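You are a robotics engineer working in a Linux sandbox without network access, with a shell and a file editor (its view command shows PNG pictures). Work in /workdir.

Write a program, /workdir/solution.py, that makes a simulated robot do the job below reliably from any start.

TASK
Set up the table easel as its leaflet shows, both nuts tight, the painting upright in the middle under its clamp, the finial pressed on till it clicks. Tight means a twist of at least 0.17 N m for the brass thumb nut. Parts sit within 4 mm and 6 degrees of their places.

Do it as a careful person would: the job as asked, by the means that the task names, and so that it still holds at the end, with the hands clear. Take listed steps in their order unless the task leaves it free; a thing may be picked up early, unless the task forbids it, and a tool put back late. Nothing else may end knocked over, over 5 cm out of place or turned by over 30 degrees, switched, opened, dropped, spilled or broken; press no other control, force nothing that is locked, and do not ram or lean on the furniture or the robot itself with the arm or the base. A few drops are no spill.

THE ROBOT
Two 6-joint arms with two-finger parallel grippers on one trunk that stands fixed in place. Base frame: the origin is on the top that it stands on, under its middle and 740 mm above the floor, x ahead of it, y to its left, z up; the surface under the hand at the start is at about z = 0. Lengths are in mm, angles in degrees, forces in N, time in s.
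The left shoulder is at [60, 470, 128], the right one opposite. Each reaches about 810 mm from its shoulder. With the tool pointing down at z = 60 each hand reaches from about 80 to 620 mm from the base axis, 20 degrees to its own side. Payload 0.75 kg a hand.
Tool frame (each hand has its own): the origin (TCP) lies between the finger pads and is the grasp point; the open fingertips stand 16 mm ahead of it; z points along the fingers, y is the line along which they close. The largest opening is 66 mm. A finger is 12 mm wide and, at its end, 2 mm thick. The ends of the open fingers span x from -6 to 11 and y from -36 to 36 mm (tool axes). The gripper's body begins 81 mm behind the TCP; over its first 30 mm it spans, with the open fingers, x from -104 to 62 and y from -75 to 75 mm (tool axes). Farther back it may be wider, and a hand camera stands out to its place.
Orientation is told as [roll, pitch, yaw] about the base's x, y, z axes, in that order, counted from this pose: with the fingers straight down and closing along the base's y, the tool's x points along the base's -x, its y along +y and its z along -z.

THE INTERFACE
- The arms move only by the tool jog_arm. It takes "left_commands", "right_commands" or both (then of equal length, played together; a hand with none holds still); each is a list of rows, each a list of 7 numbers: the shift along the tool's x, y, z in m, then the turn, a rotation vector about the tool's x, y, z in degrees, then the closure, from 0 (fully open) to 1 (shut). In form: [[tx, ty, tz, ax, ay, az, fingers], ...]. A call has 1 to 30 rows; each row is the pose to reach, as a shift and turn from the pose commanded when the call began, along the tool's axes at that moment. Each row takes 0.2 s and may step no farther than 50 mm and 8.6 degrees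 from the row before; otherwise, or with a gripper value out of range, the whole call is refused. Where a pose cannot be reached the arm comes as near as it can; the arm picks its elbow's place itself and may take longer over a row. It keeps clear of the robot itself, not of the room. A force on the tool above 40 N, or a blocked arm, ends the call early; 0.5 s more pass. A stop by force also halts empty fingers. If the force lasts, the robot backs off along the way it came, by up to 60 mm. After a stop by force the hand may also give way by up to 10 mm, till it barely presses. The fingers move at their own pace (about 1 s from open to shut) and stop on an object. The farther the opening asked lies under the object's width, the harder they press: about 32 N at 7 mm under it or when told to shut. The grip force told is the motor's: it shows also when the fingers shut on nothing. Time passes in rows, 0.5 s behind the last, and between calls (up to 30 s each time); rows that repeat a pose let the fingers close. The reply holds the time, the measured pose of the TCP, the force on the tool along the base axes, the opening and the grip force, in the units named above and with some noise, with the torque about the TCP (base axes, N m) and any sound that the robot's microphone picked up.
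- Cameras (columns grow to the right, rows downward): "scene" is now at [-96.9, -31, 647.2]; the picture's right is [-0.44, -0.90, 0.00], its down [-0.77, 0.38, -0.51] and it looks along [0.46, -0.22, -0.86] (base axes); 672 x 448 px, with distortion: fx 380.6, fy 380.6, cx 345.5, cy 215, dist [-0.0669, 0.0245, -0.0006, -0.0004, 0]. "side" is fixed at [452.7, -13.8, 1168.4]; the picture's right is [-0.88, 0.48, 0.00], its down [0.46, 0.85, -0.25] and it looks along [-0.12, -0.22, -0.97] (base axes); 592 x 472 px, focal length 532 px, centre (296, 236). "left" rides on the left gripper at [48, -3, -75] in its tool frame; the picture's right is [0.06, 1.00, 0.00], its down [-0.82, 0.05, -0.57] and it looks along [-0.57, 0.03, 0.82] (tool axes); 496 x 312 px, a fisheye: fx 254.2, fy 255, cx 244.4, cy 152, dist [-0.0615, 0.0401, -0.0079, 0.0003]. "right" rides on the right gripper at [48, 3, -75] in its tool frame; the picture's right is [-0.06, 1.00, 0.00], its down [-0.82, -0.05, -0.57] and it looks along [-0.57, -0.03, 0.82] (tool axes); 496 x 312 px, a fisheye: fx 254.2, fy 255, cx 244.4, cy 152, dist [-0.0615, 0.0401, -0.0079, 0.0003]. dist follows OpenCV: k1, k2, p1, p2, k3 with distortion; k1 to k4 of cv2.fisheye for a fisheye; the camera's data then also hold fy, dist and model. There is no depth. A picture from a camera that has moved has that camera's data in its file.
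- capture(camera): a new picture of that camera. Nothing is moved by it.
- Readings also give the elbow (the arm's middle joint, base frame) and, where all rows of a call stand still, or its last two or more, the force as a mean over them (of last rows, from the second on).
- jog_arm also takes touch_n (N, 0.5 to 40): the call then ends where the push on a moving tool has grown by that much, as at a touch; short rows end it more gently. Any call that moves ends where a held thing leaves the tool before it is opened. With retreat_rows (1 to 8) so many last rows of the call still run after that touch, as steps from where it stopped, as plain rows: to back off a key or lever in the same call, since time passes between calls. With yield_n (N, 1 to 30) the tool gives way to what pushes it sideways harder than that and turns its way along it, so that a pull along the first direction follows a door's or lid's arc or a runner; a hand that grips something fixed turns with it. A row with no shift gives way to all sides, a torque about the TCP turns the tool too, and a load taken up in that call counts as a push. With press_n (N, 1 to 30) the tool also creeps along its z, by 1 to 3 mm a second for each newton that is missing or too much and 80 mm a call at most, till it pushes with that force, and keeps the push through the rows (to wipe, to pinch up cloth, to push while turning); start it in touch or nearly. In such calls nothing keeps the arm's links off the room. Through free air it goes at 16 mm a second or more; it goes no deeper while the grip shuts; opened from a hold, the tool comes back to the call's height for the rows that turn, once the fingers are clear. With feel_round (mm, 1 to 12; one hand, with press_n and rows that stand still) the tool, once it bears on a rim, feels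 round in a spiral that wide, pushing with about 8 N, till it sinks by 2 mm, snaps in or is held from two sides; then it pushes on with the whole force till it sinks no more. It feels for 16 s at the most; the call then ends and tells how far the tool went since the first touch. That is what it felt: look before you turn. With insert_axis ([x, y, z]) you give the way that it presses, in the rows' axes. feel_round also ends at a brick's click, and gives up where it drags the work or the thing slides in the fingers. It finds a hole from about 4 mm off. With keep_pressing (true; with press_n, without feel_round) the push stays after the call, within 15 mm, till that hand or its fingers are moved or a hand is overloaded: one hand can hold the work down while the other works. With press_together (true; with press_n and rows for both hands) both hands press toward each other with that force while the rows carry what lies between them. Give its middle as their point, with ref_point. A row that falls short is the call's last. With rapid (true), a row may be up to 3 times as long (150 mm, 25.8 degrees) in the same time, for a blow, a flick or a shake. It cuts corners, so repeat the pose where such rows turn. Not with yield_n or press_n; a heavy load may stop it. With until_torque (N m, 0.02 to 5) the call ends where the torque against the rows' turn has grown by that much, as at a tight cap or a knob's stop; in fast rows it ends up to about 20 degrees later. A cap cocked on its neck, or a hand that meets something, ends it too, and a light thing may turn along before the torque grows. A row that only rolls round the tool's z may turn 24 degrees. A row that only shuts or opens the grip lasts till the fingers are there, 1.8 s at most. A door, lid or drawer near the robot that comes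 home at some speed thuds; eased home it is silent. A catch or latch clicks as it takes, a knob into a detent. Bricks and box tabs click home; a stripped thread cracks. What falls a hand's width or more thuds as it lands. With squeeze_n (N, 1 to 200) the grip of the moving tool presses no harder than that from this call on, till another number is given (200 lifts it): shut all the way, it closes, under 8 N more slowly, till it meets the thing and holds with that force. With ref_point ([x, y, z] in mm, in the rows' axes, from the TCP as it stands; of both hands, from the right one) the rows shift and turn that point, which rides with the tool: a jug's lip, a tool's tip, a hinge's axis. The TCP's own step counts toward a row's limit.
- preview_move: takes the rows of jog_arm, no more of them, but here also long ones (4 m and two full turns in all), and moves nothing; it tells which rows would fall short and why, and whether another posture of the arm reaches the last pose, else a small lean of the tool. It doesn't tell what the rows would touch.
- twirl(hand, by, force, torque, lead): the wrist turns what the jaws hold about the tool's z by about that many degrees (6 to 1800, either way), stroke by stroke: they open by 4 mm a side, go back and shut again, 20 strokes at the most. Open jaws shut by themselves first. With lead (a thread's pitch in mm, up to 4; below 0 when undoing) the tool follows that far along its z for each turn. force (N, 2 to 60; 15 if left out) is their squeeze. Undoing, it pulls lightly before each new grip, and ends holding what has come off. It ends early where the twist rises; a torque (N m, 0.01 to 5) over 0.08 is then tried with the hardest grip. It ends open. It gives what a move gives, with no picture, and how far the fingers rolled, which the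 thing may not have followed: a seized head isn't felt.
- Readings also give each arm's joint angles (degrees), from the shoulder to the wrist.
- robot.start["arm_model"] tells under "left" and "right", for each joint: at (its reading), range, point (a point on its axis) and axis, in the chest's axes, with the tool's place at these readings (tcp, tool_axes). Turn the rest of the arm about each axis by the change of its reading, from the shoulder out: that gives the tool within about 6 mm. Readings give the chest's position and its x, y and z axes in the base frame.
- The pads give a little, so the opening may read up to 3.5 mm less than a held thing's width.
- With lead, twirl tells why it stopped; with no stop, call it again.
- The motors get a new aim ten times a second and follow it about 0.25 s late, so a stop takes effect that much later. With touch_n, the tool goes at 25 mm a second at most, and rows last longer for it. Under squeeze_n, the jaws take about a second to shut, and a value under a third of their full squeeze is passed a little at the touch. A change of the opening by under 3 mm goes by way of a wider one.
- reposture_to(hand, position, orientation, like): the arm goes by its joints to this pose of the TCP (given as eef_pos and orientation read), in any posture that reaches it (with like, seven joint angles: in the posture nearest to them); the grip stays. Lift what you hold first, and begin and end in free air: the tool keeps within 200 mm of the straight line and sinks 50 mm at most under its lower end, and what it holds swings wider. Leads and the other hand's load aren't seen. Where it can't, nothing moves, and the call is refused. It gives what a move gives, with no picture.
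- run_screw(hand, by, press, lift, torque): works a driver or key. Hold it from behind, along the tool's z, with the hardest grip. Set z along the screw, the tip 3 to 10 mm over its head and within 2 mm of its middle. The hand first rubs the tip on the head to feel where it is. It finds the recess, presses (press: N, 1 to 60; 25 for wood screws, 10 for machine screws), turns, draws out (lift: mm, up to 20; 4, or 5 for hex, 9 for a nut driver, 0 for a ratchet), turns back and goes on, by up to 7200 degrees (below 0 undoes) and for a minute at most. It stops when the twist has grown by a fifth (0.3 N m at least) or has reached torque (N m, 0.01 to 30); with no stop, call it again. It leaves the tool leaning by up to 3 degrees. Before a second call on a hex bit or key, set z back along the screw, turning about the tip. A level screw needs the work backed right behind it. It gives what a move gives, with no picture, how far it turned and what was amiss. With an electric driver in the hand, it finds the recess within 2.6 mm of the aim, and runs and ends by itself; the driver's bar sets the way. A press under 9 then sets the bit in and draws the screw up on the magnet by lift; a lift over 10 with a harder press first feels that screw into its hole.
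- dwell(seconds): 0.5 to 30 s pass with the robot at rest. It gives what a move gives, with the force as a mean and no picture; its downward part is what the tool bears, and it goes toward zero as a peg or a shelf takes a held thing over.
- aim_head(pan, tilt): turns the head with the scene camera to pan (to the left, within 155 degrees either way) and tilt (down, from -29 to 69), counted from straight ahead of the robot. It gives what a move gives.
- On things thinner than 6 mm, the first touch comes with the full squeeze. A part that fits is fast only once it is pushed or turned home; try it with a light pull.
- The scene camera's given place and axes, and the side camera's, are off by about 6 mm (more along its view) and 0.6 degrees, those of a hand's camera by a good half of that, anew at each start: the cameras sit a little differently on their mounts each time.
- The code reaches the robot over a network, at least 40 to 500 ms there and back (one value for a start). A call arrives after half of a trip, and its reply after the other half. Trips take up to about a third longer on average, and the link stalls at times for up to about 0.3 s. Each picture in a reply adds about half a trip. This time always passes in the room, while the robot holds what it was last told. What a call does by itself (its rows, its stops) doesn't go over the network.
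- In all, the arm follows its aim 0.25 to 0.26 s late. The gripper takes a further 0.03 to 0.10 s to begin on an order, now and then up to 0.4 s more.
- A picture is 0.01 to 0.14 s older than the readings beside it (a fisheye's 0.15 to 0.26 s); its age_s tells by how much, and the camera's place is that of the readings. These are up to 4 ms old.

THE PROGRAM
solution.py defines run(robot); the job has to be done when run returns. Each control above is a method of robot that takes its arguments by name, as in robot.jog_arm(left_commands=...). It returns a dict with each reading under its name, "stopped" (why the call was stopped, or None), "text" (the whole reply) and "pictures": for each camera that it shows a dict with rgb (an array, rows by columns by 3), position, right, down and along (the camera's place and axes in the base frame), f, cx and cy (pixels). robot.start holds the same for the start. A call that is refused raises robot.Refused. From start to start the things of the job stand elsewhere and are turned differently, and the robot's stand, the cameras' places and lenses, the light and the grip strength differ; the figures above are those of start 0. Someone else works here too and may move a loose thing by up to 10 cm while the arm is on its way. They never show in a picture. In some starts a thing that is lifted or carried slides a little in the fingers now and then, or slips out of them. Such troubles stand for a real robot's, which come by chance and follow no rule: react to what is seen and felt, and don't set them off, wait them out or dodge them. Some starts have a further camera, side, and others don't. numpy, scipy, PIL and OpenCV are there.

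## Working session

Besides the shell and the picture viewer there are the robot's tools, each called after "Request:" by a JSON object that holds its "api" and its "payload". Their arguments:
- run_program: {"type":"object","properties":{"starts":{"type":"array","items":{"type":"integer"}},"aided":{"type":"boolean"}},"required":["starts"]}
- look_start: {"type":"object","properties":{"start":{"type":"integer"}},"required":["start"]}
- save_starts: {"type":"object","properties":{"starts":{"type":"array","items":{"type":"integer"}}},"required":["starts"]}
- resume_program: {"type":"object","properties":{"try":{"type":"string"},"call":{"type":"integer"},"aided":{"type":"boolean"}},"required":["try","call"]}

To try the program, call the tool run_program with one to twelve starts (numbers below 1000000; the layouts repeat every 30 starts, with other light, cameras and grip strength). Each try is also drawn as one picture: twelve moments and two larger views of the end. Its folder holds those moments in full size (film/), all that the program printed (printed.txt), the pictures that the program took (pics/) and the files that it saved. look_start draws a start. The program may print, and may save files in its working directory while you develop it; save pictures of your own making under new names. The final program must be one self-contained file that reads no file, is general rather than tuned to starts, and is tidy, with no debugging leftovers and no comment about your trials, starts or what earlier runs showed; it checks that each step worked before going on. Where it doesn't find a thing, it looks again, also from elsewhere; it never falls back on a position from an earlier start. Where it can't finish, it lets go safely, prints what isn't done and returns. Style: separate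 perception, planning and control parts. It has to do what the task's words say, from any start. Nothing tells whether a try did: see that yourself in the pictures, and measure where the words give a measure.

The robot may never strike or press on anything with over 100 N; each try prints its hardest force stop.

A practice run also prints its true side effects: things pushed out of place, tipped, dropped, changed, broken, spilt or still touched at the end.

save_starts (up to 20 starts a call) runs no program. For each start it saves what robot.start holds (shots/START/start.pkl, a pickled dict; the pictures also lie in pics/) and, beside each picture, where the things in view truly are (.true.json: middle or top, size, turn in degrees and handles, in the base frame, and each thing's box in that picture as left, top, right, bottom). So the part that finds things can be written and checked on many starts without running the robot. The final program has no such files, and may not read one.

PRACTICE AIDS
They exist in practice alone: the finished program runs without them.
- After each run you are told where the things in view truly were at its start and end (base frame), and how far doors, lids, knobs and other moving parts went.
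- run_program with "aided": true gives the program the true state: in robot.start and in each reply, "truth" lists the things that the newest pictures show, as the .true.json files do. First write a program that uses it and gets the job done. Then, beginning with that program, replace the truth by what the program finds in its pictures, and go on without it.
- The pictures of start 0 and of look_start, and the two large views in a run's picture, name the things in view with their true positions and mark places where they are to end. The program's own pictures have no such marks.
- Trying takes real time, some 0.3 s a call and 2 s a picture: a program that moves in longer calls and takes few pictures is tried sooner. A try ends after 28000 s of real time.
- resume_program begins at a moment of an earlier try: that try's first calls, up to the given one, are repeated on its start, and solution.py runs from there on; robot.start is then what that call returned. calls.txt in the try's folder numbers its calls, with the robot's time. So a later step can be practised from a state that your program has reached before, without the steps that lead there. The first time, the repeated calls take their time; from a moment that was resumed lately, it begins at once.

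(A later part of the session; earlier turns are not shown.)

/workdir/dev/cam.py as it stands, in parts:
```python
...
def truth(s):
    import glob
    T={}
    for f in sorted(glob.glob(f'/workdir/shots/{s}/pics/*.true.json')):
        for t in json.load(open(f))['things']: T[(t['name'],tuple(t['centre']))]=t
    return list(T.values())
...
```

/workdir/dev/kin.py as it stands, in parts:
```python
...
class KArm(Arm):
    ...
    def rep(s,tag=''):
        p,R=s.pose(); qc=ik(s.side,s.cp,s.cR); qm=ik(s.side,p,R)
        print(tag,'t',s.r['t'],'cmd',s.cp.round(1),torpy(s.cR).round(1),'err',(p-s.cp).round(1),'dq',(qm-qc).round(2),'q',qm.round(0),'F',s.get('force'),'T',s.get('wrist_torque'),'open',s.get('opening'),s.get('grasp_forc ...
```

```bash
cd /workdir && ls && cat solution.py && cat dev/kin.py && cat dev/mot.py
```

```text
dev
pics
runs
shots
solution.py
src
start0
v
import sys; sys.path.insert(0,'/workdir/dev')
from kin import *
import os,pickle
def run(robot):
    t0=time.time(); rng=np.random.default_rng(1)
    T={t['name']:t for t in robot.start['truth']} if isinstance(robot.start['truth'],list) else {t['name']:t for t in robot.start['truth']['things']}
    B=np.array(T['easel base']['centre'],float)
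    a=KArm(robot,'right'); l=KArm(robot,'left')
    p,_=a.pose(); a.home([p[0],p[1],330],DOWN); l.home([390,400,300],DOWN)
    log=[]
    def shot(arm):
        r=robot.capture(camera=arm.side); arm.r=r
        log.append(dict(side=arm.side,pic=r['pictures'][arm.side],pose=arm.pose(),q=six(arm.get('joint angles')),qc=ik(arm.side,arm.cp,arm.cR),force=arm.get('force')))
    a.goto([B[0]-40,B[1],300],DOWN,hold=1)
    for i in range(4): a.go(a.cp); a.rep('still')
    for i in range(3): a.r=robot.dwell(seconds=1); a.rep('dwell')
    a.r=robot.dwell(seconds=10); a.rep('dwell10')
    for arm,n in ((a,36),(l,12)):
        k=0; tries=0
        while k<n and tries<20000:
            tries+=1
            yaw=rng.uniform(-110,130); pitch=rng.uniform(-35,30); roll=rng.uniform(-20,20)
            tgt=B+[rng.uniform(-50,50),rng.uniform(-50,50),0]
            p,R=lookpose(tgt,rng.uniform(180,380),yaw,pitch,roll)
            if not ok(arm.side,p,R) or p[0]>380 or p[0]<120: continue
            if p[2]<(140 if (abs(p[1]-B[1])<50 and p[0]<B[0]+30) else 230): continue
            if p[1]<B[1]-80 and p[2]<250: continue
            w=rv(arm.cR.T@R)
            if np.linalg.norm(w)>110 and (k or arm is a): continue
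            if not all(ok(arm.side,arm.cp+f*(p-arm.cp),arm.cR@vr(f*w)) for f in np.linspace(.1,1,10)): continue
            if abs(ik(arm.side,p,R)[3])>80: continue
            arm.goto(p,R,hold=2); shot(arm); k+=1
            if k%6==0:
                q=ik(arm.side,arm.cp,arm.cR); d=np.array([3,3,3,3,3,3.])*rng.choice([-1,1],6)
                if ok(arm.side,*fk(arm.side,q+d)) and fk(arm.side,q+d)[0][2]>130:
                    arm.go(*fk(arm.side,q+d)); arm.go(p,R,hold=2); shot(arm)
        if arm is a:
            a.goto([a.cp[0],a.cp[1],280]); a.home([300,-500,330],DOWN)
    pickle.dump(log,open('log.pkl','wb'))
    print(len(log),time.time()-t0)
import numpy as np
from mot import *
UP=np.hypot(59.55,300.); UPA=np.degrees(np.arctan2(59.55,300.)); FORE=300.; HAND=199.7
def sh(side): return np.array([60.,470. if side=='left' else -470.,128.])
def six(q7): return np.array(q7,float)[[0,1,3,4,5,6]]
def frames(side,q):
    m=-1 if side=='left' else 1
    R1=Rz(m*q[0]); R2=R1@Ry(q[1]); e=sh(side)+R2@[59.55,0,300.]
    R3=R2@Ry(q[2]-90); w=e+R3@[FORE,0,0]
    R4=R3@Rx(m*q[3]); R5=R4@Ry(q[4]); R6=R5@Rx(m*q[5])
    p=w+R6@[HAND,0,0]
    R=R6@np.array([[0,0,1],[0,1,0],[-1,0,0.]]).T.T@np.eye(3)
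    R=R6@np.array([[0,0,1],[0,1,0],[-1,0,0.]])
    axes=[m*np.array([0,0,1.]),R1[:,1],R1[:,1],m*R3[:,0],R4[:,1],m*R5[:,0]]
    return p,R,axes,[sh(side),sh(side),e,w,w,w]
def fk(side,q): return frames(side,q)[:2]
def jac(side,q):
    p,R,ax,pt=frames(side,q)
    return np.array([np.r_[np.cross(a,p-o)*np.pi/180,a] for a,o in zip(ax,pt)]).T
def ik(side,p,R,near=None):
    m=-1 if side=='left' else 1
    w=np.array(p)-R[:,2]*HAND-sh(side); q0=np.degrees(np.arctan2(w[1],w[0])); r=np.hypot(w[0],w[1]); d=np.hypot(r,w[2])
    if d>UP+FORE-1e-6: return None
    a=np.degrees(np.arccos((UP**2+d*d-FORE**2)/(2*UP*d))); g=np.degrees(np.arccos((UP**2+FORE**2-d*d)/(2*UP*FORE)))
    q1=np.degrees(np.arctan2(r,w[2]))-a-UPA; q2=180-g+UPA
    R3=Rz(q0)@Ry(q1+q2-90); M=R3.T@R@np.array([[0,0,1],[0,1,0],[-1,0,0.]]).T
    e=Rot.from_matrix(M).as_euler('XYX',degrees=True)
    q=np.array([m*q0,q1,q2,m*e[0],e[1],m*e[2]])
    return q
LIM=np.array([[-175,175],[-104,70],[2,178],[-175,175],[-105,126],[-175,175.]])
def ok(side,p,R):
    q=ik(side,p,R)
    return q is not None and np.all(q>LIM[:,0]+2) and np.all(q<LIM[:,1]-2) and q[2]>22
CAM=np.array([48,3,-75.]); CAX=np.array([-0.574,-0.033,0.818])
def lookpose(target,dist,yaw,pitch,roll=0):
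    R=Rz(yaw)@Ry(pitch)@Rx(roll)@DOWN
    return np.array(target,float)-R@(CAM+CAX*dist),R
class KArm(Arm):
    log=[]
    def home(s,p,R):
        s.r=s.robot.reposture_to(hand=s.side,position=[float(x) for x in p],orientation=[float(x) for x in torpy(R)])
        s.cp=np.array(p,float); s.cR=R
    def goto(s,p,R=None,**kw):
        R=s.cR if R is None else R
        w=rv(s.cR.T@R)
        for f in np.linspace(0.1,1,10):
            if not ok(s.side,s.cp+f*(np.array(p)-s.cp),s.cR@vr(f*w)):
                print('UNREACHABLE',np.round(p),torpy(R).round(),f); return False
        s.go(p,R,**kw); return True
    def via(s,p,R,z,**kw):
        if not ok(s.side,p,R): print('UNREACHABLE',np.round(p),torpy(R).round()); return False
        if s.cp[2]<z: s.goto([*s.cp[:2],z])
        if p[2]<z and not s.goto([*p[:2],z],R): return False
        return s.goto(p,R,**kw)
    def rep(s,tag=''):
        p,R=s.pose(); qc=ik(s.side,s.cp,s.cR); qm=ik(s.side,p,R)
        print(tag,'t',s.r['t'],'cmd',s.cp.round(1),torpy(s.cR).round(1),'err',(p-s.cp).round(1),'dq',(qm-qc).round(2),'q',qm.round(0),'F',s.get('force'),'T',s.get('wrist_torque'),'open',s.get('opening'),s.get('grasp_force'))
import numpy as np, time
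from scipy.spatial.transform import Rotation as Rot
DOWN=np.diag([-1.,1.,-1.])
def rpy(o): return Rot.from_euler('xyz',o,degrees=True).as_matrix()@DOWN
def torpy(R): return Rot.from_matrix(R@DOWN).as_euler('xyz',degrees=True)
def rv(R): return Rot.from_matrix(R).as_rotvec(degrees=True)
def vr(v): return Rot.from_rotvec(v,degrees=True).as_matrix()
def Rz(a): return vr([0,0,a])
def Ry(a): return vr([0,a,0])
def Rx(a): return vr([a,0,0])
class Arm:
    def __init__(s,robot,side,r=None):
        s.robot=robot; s.side=side; s.r=r or robot.start; s.grip=0.
        s.cp,s.cR=s.pose()
    def pose(s): return np.array(s.r[s.side+'_eef_pos'],float),rpy(s.r[s.side+'_orientation'])
    def get(s,k): return np.array(s.r[s.side+'_'+k])
    def rows(s,p,R,step=40,turn=7,hold=0,grip=None):
        d=s.cR.T@(np.array(p,float)-s.cp); w=rv(s.cR.T@R)
        n=int(max(1,np.ceil(np.linalg.norm(d)/step),np.ceil(np.linalg.norm(w)/turn)))
        g=s.grip if grip is None else grip
        return [[*(d*min(i,n)/n/1000),*(w*min(i,n)/n),g] for i in range(1,n+1+hold)]
    def go(s,p,R=None,step=40,turn=7,hold=0,grip=None,**kw):
        R=s.cR if R is None else R
        while True:
            rows=s.rows(p,R,step,turn,hold,grip); part=rows[:30]
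            s.r=s.robot.jog_arm(**{s.side+'_commands':[[float(x) for x in q] for q in part]},**kw)
            s.cp=s.cp+s.cR@np.array(part[-1][:3])*1000; s.cR=s.cR@vr(part[-1][3:6]); s.grip=part[-1][6]
            if s.r['stopped']: print('STOP',s.r['stopped']); return s.r
            if len(rows)<=30: return s.r
    def rep(s,tag=''):
        p,R=s.pose()
        print(tag,'t',s.r['t'],'cmd',s.cp.round(1),torpy(s.cR).round(1),'err',(p-s.cp).round(1),rv(R@s.cR.T).round(2),'F',s.get('force'),'T',s.get('wrist_torque'),'q',s.get('joint angles'),'open',s.get('opening'),s.get('grasp_force'))
```

```bash
cd /workdir && cat src/p00_head.py src/p10_geometry.py src/p20_parts.py src/p30_vision.py && cat dev/lib.py
```

```text
import collections
import itertools

import cv2
import numpy as np
from scipy.spatial.transform import Rotation
# ----------------------------------------------------------------------------
# Geometry: poses, solids and shapes (mm, degrees, 4 x 4 matrices)
# ----------------------------------------------------------------------------
X, Y, Z = np.eye(3)


def turn(vector):
    """Rotation matrix of a rotation vector."""
    return cv2.Rodrigues(np.radians(np.asarray(vector, float)))[0]


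def turn_vector(matrix):
    return Rotation.from_matrix(matrix[:3, :3]).as_rotvec(degrees=True)


def pose(position=(0, 0, 0), rotation=None):
    result = np.eye(4)
    result[:3, 3] = position
    if rotation is not None:
        result[:3, :3] = rotation[:3, :3]
    return result


def shift(x=0.0, y=0.0, z=0.0):
    return pose((x, y, z))


def spin(axis, angle):
    return pose(rotation=turn(axis * angle))


def inverse(frame):
    return pose(-frame[:3, :3].T @ frame[:3, 3], frame[:3, :3].T)


def apply(frame, points):
    return np.asarray(points, float) @ frame[:3, :3].T + frame[:3, 3]


def from_twist(twist):
    return pose(twist[:3], turn(twist[3:]))


def to_twist(frame):
    return np.r_[frame[:3, 3], turn_vector(frame)]


def moved(frame, offset):
    """The frame shifted along the axes that it is told in."""
    return pose(frame[:3, 3] + offset, frame)


def blend(start, end, share):
    swing = turn_vector(start[:3, :3].T @ end[:3, :3])
    return pose(start[:3, 3] + share * (end[:3, 3] - start[:3, 3]), start[:3, :3] @ turn(share * swing))


def lying(x, y, yaw, z=0.0):
    return pose((x, y, z), turn(Z * yaw))


def yaw_of(frame):
    return np.degrees(np.arctan2(frame[1, 0], frame[0, 0]))


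def angle_between(a, b):
    return np.degrees(np.arctan2(np.linalg.norm(np.cross(a, b)), np.dot(a, b)))


def wrapped(angle, period=360.0):
    return (angle + period / 2) % period - period / 2


def unit(vectors):
    return vectors / np.maximum(np.linalg.norm(vectors, axis=-1, keepdims=True), 1e-12)


class Convex:
    """A convex solid: its planes, and points along its creases with the two faces that meet there."""

    SPACING = 2.0

    def __init__(self, normals, offsets, creases, frame, rings=()):
        frame = np.eye(4) if frame is None else frame
        rotation = frame[:3, :3]
        self.frame = frame
        self.normals = np.asarray(normals, float) @ rotation.T
        self.offsets = np.asarray(offsets, float) + self.normals @ frame[:3, 3]
        self.points = apply(frame, creases[0])
        self.tangents, self.face_a, self.face_b = (part @ rotation.T for part in creases[1:])
        self.rings = np.array(rings, float)

    def distance(self, points):
        """Signed distance, exact before the faces and a lower bound elsewhere."""
        return (points @ self.normals.T - self.offsets).max(axis=-1)

    def span(self, origins, directions):
        """Where rays enter and leave the solid."""
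        rate = directions @ self.normals.T
        rate[np.abs(rate) < 1e-9] = 1e-9
        reach = (self.offsets - origins @ self.normals.T) / rate
        return np.where(rate < 0, reach, -np.inf).max(axis=1), np.where(rate > 0, reach, np.inf).min(axis=1)

    def outline(self, eye):
        """Points, tangents and normals where the sight from eye grazes a turned solid."""
        eye = apply(inverse(self.frame), eye)
        bearing, away = np.arctan2(eye[1], eye[0]), max(np.hypot(eye[0], eye[1]), 1e-6)
        radius, height, slope = self.rings.T
        cosine = (radius + slope * (eye[2] - height)) / away
        radius, height, slope, cosine = (part[np.abs(cosine) < 1] for part in (radius, height, slope, cosine))
        angle = np.r_[bearing + np.arccos(cosine), bearing - np.arccos(cosine)]
        radius, height, slope = np.tile([radius, height, slope], 2)
        points = np.c_[radius * np.cos(angle), radius * np.sin(angle), height]
        normals = unit(np.c_[np.cos(angle), np.sin(angle), -slope])
        tangents = unit(np.cross(normals, points - eye))
        rotation = self.frame[:3, :3]
        return apply(self.frame, points), tangents @ rotation.T, normals @ rotation.T


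def spread(length, spacing):
    """Evenly spaced shares of a length that keep off its ends."""
    count = int(np.clip(round(length / spacing), 2, 48))
    return (np.arange(count) + 0.7) / (count + 0.4)


def block(xs, ys, zs, frame=None):
    limits = np.array([xs, ys, zs], float)
    axes, creases = np.eye(3), []
    for along in range(3):
        a, b = (along + 1) % 3, (along + 2) % 3
        low, high = limits[along]
        for i, j in itertools.product((0, 1), repeat=2):
            for share in spread(high - low, Convex.SPACING):
                point = axes[along] * (low + share * (high - low)) + axes[a] * limits[a, i] + axes[b] * limits[b, j]
                creases.append((point, axes[along], axes[a] * (2 * i - 1), axes[b] * (2 * j - 1)))
    normals, offsets = np.r_[axes, -axes], np.r_[limits[:, 1], -limits[:, 0]]
    return Convex(normals, offsets, np.array(creases).transpose(1, 0, 2), frame)


def bar(width, depth, zs, x=0.0, y=0.0, frame=None):
    return block((x - width / 2, x + width / 2), (y - depth / 2, y + depth / 2), zs, frame)


def turned(profile, frame=None, sides=16):
    """A convex solid of revolution about z, from its (radius, height) profile, bottom to top."""
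    profile = np.array(profile, float)
    around = np.arange(sides) * 2 * np.pi / sides
    normals, offsets, rings, creases = [Z, -Z], [profile[-1, 1], -profile[0, 1]], [], []
    for (r0, z0), (r1, z1) in zip(profile, profile[1:]):
        slope = (r1 - r0) / (z1 - z0)
        side = unit(np.c_[np.cos(around), np.sin(around), np.full(sides, -slope)])
        normals.extend(side)
        offsets.extend([(0.99 * r0 - slope * z0) / np.hypot(1, slope)] * sides)
        for share in spread(np.hypot(r1 - r0, z1 - z0), Convex.SPACING):
            rings.append((r0 + share * (r1 - r0), z0 + share * (z1 - z0), slope))
    for (radius, height), face in ((profile[0], -Z), (profile[-1], Z)):
        count = int(np.clip(2 * np.pi * radius / Convex.SPACING, 16, 48))
        for angle in np.arange(count) * 2 * np.pi / count:
            out = np.array([np.cos(angle), np.sin(angle), 0])
            creases.append((radius * out + height * Z, np.cross(Z, out), out, face))
    return Convex(normals, offsets, np.array(creases).transpose(1, 0, 2), frame, rings)


def rod(diameter, zs, x=0.0, y=0.0, frame=None):
    place = shift(x, y) if frame is None else frame @ shift(x, y)
    return turned([(diameter / 2, zs[0]), (diameter / 2, zs[1])], place)


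class Shape:
    """A rigid part: convex solids with convex holes cut out of them."""

    def __init__(self, solids, holes=()):
        self.solids, self.holes = list(solids), list(holes)
        pieces = self.solids + self.holes
        points, tangents, face_a, face_b = (np.concatenate([getattr(piece, name) for piece in pieces])
                                            for name in ("points", "tangents", "face_a", "face_b"))
        corners = [unit(i * face_a + j * face_b) for i, j in itertools.product((1, -1), repeat=2)]
        filled = np.array([self.contains(points + 0.4 * corner) for corner in corners])
        self.is_crease = filled.sum(axis=0) % 2 == 1
        outward = unit(sum(np.where(inside[:, None], -corner, corner) for inside, corner in zip(filled, corners)))
        self.points, self.tangents, self.outward = (part[self.is_crease] for part in (points, tangents, outward))
        hull = np.concatenate([solid.points for solid in self.solids])
        self.low, self.high = hull.min(axis=0), hull.max(axis=0)
        self.centre = (self.low + self.high) / 2
        self.radius = np.linalg.norm(self.high - self.low) / 2

    def distance(self, points):
        return np.min([solid.distance(points) for solid in self.solids], axis=0)

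    def contains(self, points):
        inside = self.distance(points) < 0
        for hole in self.holes:
            inside &= hole.distance(points) > 0
        return inside

    def edges(self, eye):
        """Creases and round outlines as they may show from eye: points, tangents, outward directions."""
        parts = [(self.points, self.tangents, self.outward)]
        for solid in self.solids:
            if len(solid.rings):
                points, tangents, normals = solid.outline(eye)
                free = ~self.contains(points + 0.3 * normals)
                parts.append((points[free], tangents[free], normals[free]))
        return tuple(np.concatenate(part) for part in zip(*parts))

    def hides(self, points, eye):
        """Whether the shape lies between the points and the eye."""
        directions = eye - points
        length = np.linalg.norm(directions, axis=1)
        directions = directions / length[:, None]
        hidden = np.zeros(len(points), bool)
        near = np.linalg.norm(np.cross(self.centre - points, directions), axis=1) < self.radius
        if not near.any():
            return hidden
        points, directions, length = points[near], directions[near], length[near]
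        gaps = [hole.span(points, directions) for hole in self.holes]
        for solid in self.solids:
            enter, leave = solid.span(points, directions)
            enter, leave = np.maximum(enter, 0), np.minimum(leave, length)
            through = leave - enter
            for gap_in, gap_out in gaps:
                through = through - np.maximum(np.minimum(leave, gap_out) - np.maximum(enter, gap_in), 0)
            hidden[near] |= through > 0.05
        return hidden
def finger_shape(sign):
    slope = spin(X, 5.5 * sign)
    mirror = np.diag([1.0, sign, 1.0])
    def hull(points):
        eq = ConvexHull(np.array(points, float) @ mirror).equations
        pts = np.array(points, float) @ mirror
        return Convex(eq[:, :3], -eq[:, 3], [pts, pts * 0, pts * 0, pts * 0], None)
    blade = hull([(9, -.5, 19), (-2, -.5, 19), (9, 2, 19), (-2, 2, 19), (22, 4, -38), (22, 17, -25), (22, 24, -38), (-23, 5.5, -52), (-23, 24, -52)])
    base = hull([(21, 3.5, -37), (27, 4.5, -45), (27, 5, -56), (21, 25, -37), (27, 25, -45), (27, 25, -56), (-23, 5.5, -52), (-23, 25, -52), (22, 6, -82), (-22, 6, -82), (22, 40, -82), (-22, 40, -82)])
    return Shape([blade, base])
from scipy.spatial import ConvexHull
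FINGERS = [finger_shape(1), finger_shape(-1)]
NOMINAL_MOUNT = {"right": pose((48, 3, -75), Rotation.from_matrix(np.array([[-0.06, 0.998, 0], [-0.817, -0.049, -0.575], [-0.574, -0.034, 0.818]]).T).as_matrix()),
 "left": pose((48, -3, -75), Rotation.from_matrix(np.array([[0.06, 0.998, 0], [-0.817, 0.049, -0.575], [-0.574, 0.034, 0.818]]).T).as_matrix())}
def finger_blockers(mount, opening):
    return [(f, inverse(mount) @ shift(y=s * opening / 2)) for f, s in zip(FINGERS, (1, -1))]
# ----------------------------------------------------------------------------
# Perception: lenses, and the fit of a shape's edges to a picture
# ----------------------------------------------------------------------------
class View:
    """One picture with its lens. Points are given in the camera's own axes."""

    ZOOM = 2
    GAMMA = 2.2

    def __init__(self, picture):
        self.rgb = np.asarray(picture["rgb"], np.float32)
        self.size = np.array(self.rgb.shape[1::-1])
        self.focal = np.array([picture["f"], picture.get("fy", picture["f"])], float)
        self.centre = np.array([picture["cx"], picture["cy"]], float)
        self.fisheye = picture.get("model") == "fisheye"
        self.dist = np.array(picture.get("dist", np.zeros(5)), float)
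        u, _, vt = np.linalg.svd(np.array([picture["right"], picture["down"], picture["along"]], float).T)
        self.pose = pose(picture["position"], u @ vt)
        red, green, blue = np.moveaxis(cv2.GaussianBlur((self.rgb / 255) ** self.GAMMA, (0, 0), 0.6), 2, 0)
        channels = np.dstack([(red + green + blue) / 3, red - blue, green - (red + blue) / 2])
        self.level = self.GAMMA * (cv2.GaussianBlur(channels[..., 0], (0, 0), 1.5) + 0.18 ** self.GAMMA)
        large = cv2.resize(channels, None, fx=self.ZOOM, fy=self.ZOOM, interpolation=cv2.INTER_CUBIC)
        self.slopes = [cv2.Sobel(large, cv2.CV_32F, i, 1 - i, scale=self.ZOOM / 8) for i in (1, 0)]

    def _fisheye_gain(self, angle):
        return np.polyval(np.r_[self.dist[3::-1], 1], angle ** 2)

    def _distort(self, x, y):
        k1, k2, p1, p2, k3 = self.dist
        r2 = np.minimum(x * x + y * y, 4.0)
        gain = 1 + r2 * (k1 + r2 * (k2 + r2 * k3))
        return x * gain + 2 * p1 * x * y + p2 * (r2 + 2 * x * x), y * gain + p1 * (r2 + 2 * y * y) + 2 * p2 * x * y

    def project(self, points):
        x, y, z = np.moveaxis(points, -1, 0)
        if self.fisheye:
            off_axis = np.maximum(np.hypot(x, y), 1e-9)
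            angle = np.minimum(np.arctan2(off_axis, z), 1.4)
            scale = angle * self._fisheye_gain(angle) / off_axis
            x, y = x * scale, y * scale
        else:
            x, y = self._distort(x / np.maximum(z, 1e-3), y / np.maximum(z, 1e-3))
        return np.stack([x, y], axis=-1) * self.focal + self.centre

    def rays(self, pixels):
        seen_x, seen_y = np.moveaxis((np.asarray(pixels, float) - self.centre) / self.focal, -1, 0)
        if self.fisheye:
            seen = angle = np.maximum(np.hypot(seen_x, seen_y), 1e-9)
            for _ in range(8):
                angle = seen / self._fisheye_gain(angle)
            return np.stack([seen_x * np.sin(angle) / seen, seen_y * np.sin(angle) / seen, np.cos(angle)], axis=-1)
        x, y = seen_x, seen_y
        for _ in range(10):
            bent_x, bent_y = self._distort(x, y)
            x, y = x + seen_x - bent_x, y + seen_y - bent_y
        return unit(np.stack([x, y, np.ones_like(x)], axis=-1))

    def shows(self, pixels, margin=3):
        inside = np.all((pixels > margin) & (pixels < self.size - 1 - margin), axis=-1)
        if self.fisheye:
            inside &= np.linalg.norm((pixels - self.centre) / self.focal, axis=-1) < 0.97
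        return inside

    def colours(self, pixels):
        return sample(self.rgb, pixels)

    def edge_strength(self, pixels, normals):
        """How sharply the colour changes across the normals, and only across them, at rows of pixels."""
        along_x, along_y = (sample(slope, (pixels + 0.5) * self.ZOOM - 0.5) for slope in self.slopes)
        nx, ny = normals[..., :1], normals[..., 1:]
        across = np.linalg.norm(along_x * nx + along_y * ny, axis=-1)
        along = np.linalg.norm(along_y * nx - along_x * ny, axis=-1)
        return np.maximum(across - 0.7 * along, 0)

    def edge_merit(self, pixels, normals):
        contrast = self.edge_strength(pixels, normals) / sample(self.level, pixels)
        return contrast / (contrast + CLEAR_EDGE) * self.shows(pixels)


FAINT_EDGE, CLEAR_EDGE = 0.018, 0.07


def sample(image, pixels):
    """The image's values at an array of (column, row) places."""
    flat = np.asarray(pixels, np.float32).reshape(-1, 2)
    width = 4096
    grid = np.resize(flat, (len(flat) // width + 1, width, 2))
    values = cv2.remap(image, grid, None, cv2.INTER_LINEAR, borderMode=cv2.BORDER_REPLICATE)
    return values.reshape((-1,) + image.shape[2:])[:len(flat)].reshape(np.shape(pixels)[:-1] + image.shape[2:])


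def visible_edges(view, shape, frame, blockers=()):
    """Edge points and tangents (in the shape's axes) that the view shows with the shape at frame."""
    eye = inverse(frame)[:3, 3]
    points, tangents, outward = shape.edges(eye)
    keep = view.shows(view.project(apply(frame, points)))
    keep &= np.linalg.norm(np.cross(tangents, unit(eye - points)), axis=1) > 0.2
    points, tangents, lifted = points[keep], tangents[keep], (points + 0.15 * outward)[keep]
    hidden = shape.hides(lifted, eye)
    for other, other_frame in blockers:
        relative = inverse(other_frame) @ frame
        hidden |= other.hides(apply(relative, lifted), apply(relative, eye))
    return points[~hidden], tangents[~hidden]


def edge_pixels(view, frames, points, tangents):
    """Where edge points lie in the picture, and the normals there; for one frame or a stack of them."""
    rotation, position = np.swapaxes(frames[..., :3, :3], -1, -2), frames[..., None, :3, 3]
    pixels = view.project(points @ rotation + position)
    along = unit(view.project((points + 0.2 * tangents) @ rotation + position) - pixels)
    return pixels, np.stack([-along[..., 1], along[..., 0]], axis=-1)


def find_edges(view, pixels, normals, reach):
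    """For each pixel, the offset along its normal to the likeliest edge, and that edge's clearness (0 to 1)."""
    steps = np.arange(-reach - 0.5, reach + 0.75, 0.5)
    places = pixels[:, None] + steps[:, None] * normals[:, None]
    strength = view.edge_strength(places, normals[:, None])
    before, at, after = strength[:, :-2], strength[:, 1:-1], strength[:, 2:]
    contrast = at / sample(view.level, places[:, 1:-1])
    merit = ((at >= before) & (at > after)) * np.sqrt(contrast) * np.exp(-0.5 * (steps[1:-1] / (0.7 * reach)) ** 2)
    rows, best = np.arange(len(pixels)), merit.argmax(axis=1)
    before, at, after = before[rows, best], at[rows, best], after[rows, best]
    offsets = steps[1:-1][best] + 0.25 * (after - before) / np.maximum(2 * at - before - after, 1e-6)
    clearness = np.clip((contrast[rows, best] - FAINT_EDGE) / (CLEAR_EDGE - FAINT_EDGE), 0, 1) * (merit[rows, best] > 0)
    return np.where(clearness > 0, offsets, 0), clearness


def edge_rates(view, frame, points, normals):
    """How the edge pixels move along their normals with a twist of the shape in its own axes."""
    step = 0.01
    pixels = view.project(apply(frame, points))
    nudged = [view.project(apply(frame @ from_twist(step * twist), points)) for twist in np.eye(6)]
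    return np.stack([((other - pixels) * normals).sum(axis=1) / step for other in nudged], axis=1)


def spreads(*sigmas):
    return np.diag(np.square(np.array(sigmas, float)))


def carried(covariance, frame):
    """A twist's covariance, told anew for a frame that rides along and lies at frame."""
    back = frame[:3, :3].T
    lever = np.cross(np.eye(3), frame[:3, 3]).T * np.pi / 180
    adjoint = np.block([[back, back @ lever], [np.zeros((3, 3)), back]])
    return adjoint @ covariance @ adjoint.T


Fit = collections.namedtuple("Fit", "frame covariance share count")


def fit_shape(view, shape, guess, covariance, blockers=(), start=None, reaches=(5, 3.5, 2.5, 2, 1.5)):
    """Lays the shape's edges on the picture's. The guess and its covariance weigh in as prior knowledge.

    The fit tells the frame, its covariance, and the share and count of edge points that were matched.
    """
    prior = np.linalg.inv(covariance)
    frame = guess if start is None else start
    information, matched = prior, np.zeros(1)
    for reach in reaches:
        points, tangents = visible_edges(view, shape, frame, blockers)
        if len(points) < 8:
            return Fit(guess, covariance, 0.0, 0)
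        pixels, normals = edge_pixels(view, frame, points, tangents)
        offsets, clearness = find_edges(view, pixels, normals, reach)
        rates = edge_rates(view, frame, points, normals)
        away = to_twist(inverse(guess) @ frame)
        twist = np.zeros(6)
        for softness in np.array([0.7, 0.45, 0.3, 0.3]) * reach:
            weights = clearness / (1 + ((offsets - rates @ twist) / softness) ** 2) ** 2
            information = prior + rates.T @ (rates * weights[:, None])
            twist = np.linalg.solve(information, rates.T @ (weights * offsets) - prior @ away)
        frame = frame @ from_twist(twist)
        matched = (clearness > 0.1) & (np.abs(offsets - rates @ twist) < 0.8)
    return Fit(frame, np.linalg.inv(information), matched.mean(), int(matched.sum()))


def search_shape(view, shape, guess, covariance, blockers=(), tries=3):
    """Like fit_shape, for a guess that may be far off: slides and turns the edges over the picture first."""
    points, tangents = visible_edges(view, shape, guess, blockers)
    if len(points) < 8:
        return Fit(guess, covariance, 0.0, 0)
    every = max(1, len(points) // 130)
    points, tangents = points[::every], tangents[::every]
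    middle = points.mean(axis=0)
    centre = apply(guess, middle)
    pixel = view.project(centre)
    nudged = [view.project(apply(guess @ from_twist(0.01 * twist), middle)) for twist in np.eye(6)]
    rates = (np.array(nudged) - pixel).T / 0.01
    scatter = rates @ covariance @ rates.T + np.eye(2)
    extent = np.minimum(3 * np.sqrt(np.diag(scatter)), 45)
    slides = np.stack(np.meshgrid(*(np.arange(-side, side + 1, 1.5) for side in extent)), axis=-1).reshape(-1, 2)
    likelihood = np.exp(-0.015 * np.einsum("ni,ij,nj->n", slides, np.linalg.inv(scatter), slides))
    lever = np.sqrt(np.mean(np.sum((points - middle)[:, :2] ** 2, axis=1))) * view.focal[0] / np.linalg.norm(centre)
    step = np.degrees(2.0 / max(lever, 8))
    count = int(min(2.5 * np.sqrt(covariance[5, 5]), 45) / step)
    starts = []
    for yaw in np.arange(-count, count + 1) * step:
        frame = guess @ pose(middle) @ spin(Z, yaw) @ pose(-middle)
        pixels, normals = edge_pixels(view, frame, points, tangents)
        scores = view.edge_merit(pixels + slides[:, None], normals).mean(axis=1) * likelihood
        for _ in range(tries):
            best = scores.argmax()
            offset = view.rays(pixel + slides[best]) * np.linalg.norm(centre) - centre
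            starts.append((scores[best], moved(frame, offset)))
            scores = scores * (np.linalg.norm(slides - slides[best], axis=1) > 4)
    starts.sort(key=lambda start: -start[0])
    fits = [fit_shape(view, shape, guess, covariance, blockers, frame) for _, frame in starts[:tries]]
    prior = np.linalg.inv(covariance)
    aways = [to_twist(inverse(guess) @ fit.frame) for fit in fits]
    return max(zip(fits, aways), key=lambda pair: pair[0].share - 0.003 * pair[1] @ prior @ pair[1])[0]
import glob as _g, sys, os, pickle, json
sys.path.insert(0,'/workdir/dev')
for _f in sorted(_g.glob('/workdir/src/p*.py')): exec(compile(open(_f).read(),_f,'exec'))
import cam as C
from plot import plot, grid
np.set_printoptions(suppress=True,linewidth=200,precision=3)
def V(run,n,side='right'):
    d=_g.glob(f'/workdir/runs/{run}*')[0]
    return View(C.loadpic(f'{d}/pics/{n:03d}_{side}.png'))
def overlay(view,items,k=2,box=None,blockers=(),flip=False,gamma=1.0,label=None):
    im=cv2.resize((255*(view.rgb[:,:,::-1]/255)**gamma).astype(np.uint8),None,fx=k,fy=k,interpolation=cv2.INTER_CUBIC)
    cols=[(255,0,0),(0,0,255),(0,160,0),(255,0,255),(0,255,255),(255,255,0)]
    for i,(sh,fr) in enumerate(items):
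        P,T=visible_edges(view,sh,fr,list(blockers)+[it for j,it in enumerate(items) if j!=i])
        if len(P)==0: continue
        for u in (view.project(apply(fr,P))+0.5)*k-0.5: cv2.circle(im,(int(u[0]*16),int(u[1]*16)),14,cols[i%6],-1,cv2.LINE_AA,4)
    if box is not None:
        x,y,w,h=[int(v) for v in box]; x=int(np.clip(x,0,view.size[0]-w)); y=int(np.clip(y,0,view.size[1]-h)); im=im[y*k:(y+h)*k,x*k:(x+w)*k]
    im=np.ascontiguousarray(im[::-1,::-1] if flip else im)
    if label: cv2.putText(im,label,(4,16),0,0.55,(0,0,255),2)
    return im
def around(view,fr,p,w,h):
    u=view.project(apply(fr,p)); return (u[0]-w/2,u[1]-h/2,w,h)
def refine(make,par,obs,iters=4,reach=2.0,fixed=(),psig=3.0,verbose=True):
    """Joint fit of shape parameters and per-picture poses. obs: list of dict(view,frame,blockers,guess,cov)."""
    names=[k for k in par if k not in fixed]; par=dict(par); p0=dict(par)
    for it in range(iters):
        sh=make(**par); alts=[make(**dict(par,**{k:par[k]+0.02})) for k in names]
        n=len(names); H=np.eye(n)/psig**2; g=np.array([p0[k]-par[k] for k in names])/psig**2
        for o in obs:
            f=fit_shape(o['view'],sh,o['guess'],o['cov'],o.get('blockers',()),o['frame'],reaches=(reach,reach,1.5)); o['frame']=fr=f.frame; o['fit']=f; v=o['view']
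            P,T=visible_edges(v,sh,fr,o.get('blockers',()))
            if len(P)<8: continue
            px,nm=edge_pixels(v,fr,P,T); off,cl=find_edges(v,px,nm,reach); J=edge_rates(v,fr,P,nm)
            from scipy.spatial import cKDTree
            eye=inverse(fr)[:3,3]; K=[]
            for a in alts:
                Q,TQ,_=a.edges(eye); d,i=cKDTree(np.c_[Q,2*abs(TQ)]).query(np.c_[P,2*abs(T)]); D=Q[i]-P; D-=T*(D*T).sum(1)[:,None]; D[np.linalg.norm(D,axis=1)>0.15]=0
                K.append(((v.project(apply(fr,P+D))-px)*nm).sum(1)/0.02)
            K=np.array(K).T; w=cl/(1+(off/(0.4*reach))**2)**2
            A=J.T@(J*w[:,None])+np.linalg.inv(o['cov']); B=K.T@(J*w[:,None])
            H+=K.T@(K*w[:,None])-B@np.linalg.solve(A,B.T); g+=K.T@(w*off)
        d=np.linalg.solve(H,g)
        for k,x in zip(names,d): par[k]+=x
    sd=np.sqrt(np.diag(np.linalg.inv(H)))
    if verbose: print('  '.join('%s=%.2f(%.2f)'%(k,par[k],s) for k,s in zip(names,sd)))
    return par
```

```bash
cd /workdir && python3 - <<'E'
s=open('solution.py').read()
s=s.replace("r=robot.capture(camera=arm.side); arm.r=r","r=robot.capture(camera=arm.side)")
s=s.replace("""    for i in range(4): a.go(a.cp); a.rep('still')
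    for i in range(3): a.r=robot.dwell(seconds=1); a.rep('dwell')
    a.r=robot.dwell(seconds=10); a.rep('dwell10')
""","")
s=s.replace("pickle.dump(log,open('log.pkl','wb'))","pickle.dump(dict(log=log,start=robot.start),open('log.pkl','wb'))")
open('solution.py','w').write(s)
E
python3 -c "
import sys; sys.path.insert(0,'dev'); import cam as C
for t in C.truth(23): print(t)
" | cut -c1-260 | head -30; cat dev/cam.py
```

```text
{'name': 'easel base', 'centre': [256.0, -171.0, 28.0], 'size': [224.0, 165.0, 55.0], 'yaw': -82.0, 'tilt': 0, 'foot_top_z': [0.0, 55.0], 'box': [271, 195, 380, 312]}
{'name': 'easel post', 'centre': [239.0, -358.0, 84.0], 'size': [16.0, 16.0, 155.0], 'yaw': -93.0, 'tilt': 0, 'foot_top_z': [6.0, 161.0], 'box': [344, 327, 358, 343]}
{'name': 'square collar', 'centre': [388.0, -10.0, 11.0], 'size': [26.0, 26.0, 22.0], 'yaw': -115.0, 'tilt': 0, 'foot_top_z': [0.0, 22.0], 'box': [345, 163, 357, 176]}
{'name': 'easel post', 'centre': [294.0, -361.0, 84.0], 'size': [16.0, 16.0, 155.0], 'yaw': -93.0, 'tilt': 0, 'foot_top_z': [6.0, 161.0], 'box': [366, 319, 383, 334]}
{'name': 'square collar', 'centre': [389.0, 82.0, 11.0], 'size': [26.0, 26.0, 22.0], 'yaw': -60.0, 'tilt': 0, 'foot_top_z': [0.0, 22.0], 'box': [329, 126, 345, 143]}
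{'name': 'canvas ledge', 'centre': [214.0, 72.0, 8.0], 'size': [160.0, 50.0, 16.0], 'yaw': -91.0, 'tilt': 0, 'foot_top_z': [0.0, 16.0], 'box': [249, 130, 292, 200]}
{'name': 'head rail', 'centre': [285.0, 36.0, 7.0], 'size': [136.0, 27.0, 14.0], 'yaw': -89.0, 'tilt': 0, 'foot_top_z': [0.0, 14.0], 'box': [287, 140, 320, 197]}
{'name': 'easel mast', 'centre': [349.0, -363.0, 106.0], 'size': [22.0, 12.0, 200.0], 'yaw': -93.0, 'tilt': 0, 'foot_top_z': [6.0, 206.0], 'box': [389, 310, 415, 331]}
{'name': 'tulip painting', 'centre': [520.0, 45.0, 83.0], 'size': [130.0, 14.0, 150.0], 'yaw': -104.0, 'tilt': 0, 'foot_top_z': [8.0, 158.0], 'box': [386, 78, 415, 155]}
{'name': 'canvas clamp', 'centre': [413.0, 163.0, 10.0], 'size': [40.0, 49.0, 20.0], 'yaw': -75.0, 'tilt': 0, 'foot_top_z': [0.0, 20.0], 'box': [320, 86, 346, 113]}
{'name': 'water dipper', 'centre': [402.0, -459.0, 19.0], 'size': [40.0, 40.0, 38.0], 'yaw': -96.0, 'tilt': 0, 'foot_top_z': [0.0, 39.0], 'box': [420, 335, 441, 356]}
{'name': 'short round brush', 'centre': [144.0, -354.0, 70.0], 'size': [8.0, 8.0, 128.0], 'yaw': -93.0, 'tilt': 0, 'foot_top_z': [6.0, 134.0], 'box': [308, 343, 312, 354]}
{'name': 'short round brush', 'centre': [189.0, -356.0, 70.0], 'size': [8.0, 8.0, 128.0], 'yaw': -93.0, 'tilt': 0, 'foot_top_z': [6.0, 134.0], 'box': [326, 336, 332, 347]}
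{'name': 'brass thumb nut', 'centre': [209.0, -477.0, 7.0], 'size': [24.0, 24.0, 14.0], 'yaw': -13.0, 'tilt': 0, 'foot_top_z': [0.0, 14.0], 'box': [350, 377, 360, 388]}
{'name': 'brass thumb nut', 'centre': [344.0, -477.0, 7.0], 'size': [24.0, 24.0, 14.0], 'yaw': -9.0, 'tilt': 0, 'foot_top_z': [0.0, 14.0], 'box': [403, 356, 414, 366]}
{'name': 'wooden finial', 'centre': [430.0, -324.0, 11.0], 'size': [22.0, 22.0, 21.0], 'yaw': 23.0, 'tilt': 0, 'foot_top_z': [0.0, 21.0], 'box': [412, 281, 423, 291]}
import numpy as np, cv2, json, pickle
def camR(p):
    R=np.array([p['right'],p['down'],p['along']],float).T
    u,_,vt=np.linalg.svd(R); return u@vt
def project(p,P,R=None,pos=None):
    R=camR(p) if R is None else R; pos=np.array(p['position']) if pos is None else pos
    q=(np.atleast_2d(P)-pos)@R
    fy=p.get('fy',p['f']); d=p.get('dist')
    if p.get('model')=='fisheye':
        r=np.hypot(q[:,0],q[:,1]); th=np.arctan2(r,q[:,2])
        td=th*(1+d[0]*th**2+d[1]*th**4+d[2]*th**6+d[3]*th**8)
        s=td/np.maximum(r,1e-9); x,y=q[:,0]*s,q[:,1]*s
    else:
        x,y=q[:,0]/q[:,2],q[:,1]/q[:,2]
        if d is not None:
            r2=x*x+y*y; k=1+d[0]*r2+d[1]*r2**2+d[4]*r2**3
            x,y=x*k+2*d[2]*x*y+d[3]*(r2+2*x*x), y*k+d[2]*(r2+2*y*y)+2*d[3]*x*y
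    return np.c_[p['f']*x+p['cx'],fy*y+p['cy']]
def rays(p,uv,R=None):
    R=camR(p) if R is None else R
    uv=np.atleast_2d(uv).astype(float); fy=p.get('fy',p['f']); d=p.get('dist')
    x=(uv[:,0]-p['cx'])/p['f']; y=(uv[:,1]-p['cy'])/fy
    if p.get('model')=='fisheye':
        td=np.hypot(x,y); th=td.copy()
        for _ in range(20): th=td/(1+d[0]*th**2+d[1]*th**4+d[2]*th**6+d[3]*th**8)
        s=np.sin(th)/np.maximum(td,1e-9); q=np.c_[x*s,y*s,np.cos(th)]
    else:
        if d is not None:
            x0,y0=x.copy(),y.copy()
            for _ in range(20):
                r2=x*x+y*y; k=1+d[0]*r2+d[1]*r2**2+d[4]*r2**3
                x,y=(x0-2*d[2]*x*y-d[3]*(r2+2*x*x))/k,(y0-d[2]*(r2+2*y*y)-2*d[3]*x*y)/k
        q=np.c_[x,y,np.ones_like(x)]; q/=np.linalg.norm(q,axis=1)[:,None]
    return q@R.T
def onplane(p,uv,z=0):
    r=rays(p,uv); o=np.array(p['position']); return o+r*((z-o[2])/r[:,2])[:,None]
def tri(ps,uvs):
    A=np.zeros((3,3));b=np.zeros(3)
    for p,uv in zip(ps,uvs):
        r=rays(p,uv)[0]; M=np.eye(3)-np.outer(r,r); A+=M; b+=M@np.array(p['position'])
    return np.linalg.solve(A,b)
def start(s): return pickle.load(open(f'/workdir/shots/{s}/start.pkl','rb'))
def truth(s):
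    import glob
    T={}
    for f in sorted(glob.glob(f'/workdir/shots/{s}/pics/*.true.json')):
        for t in json.load(open(f))['things']: T[(t['name'],tuple(t['centre']))]=t
    return list(T.values())
def loadpic(path):
    p=json.load(open(path[:-4]+'.json')); p['rgb']=cv2.imread(path)[:,:,::-1].copy(); return p
```

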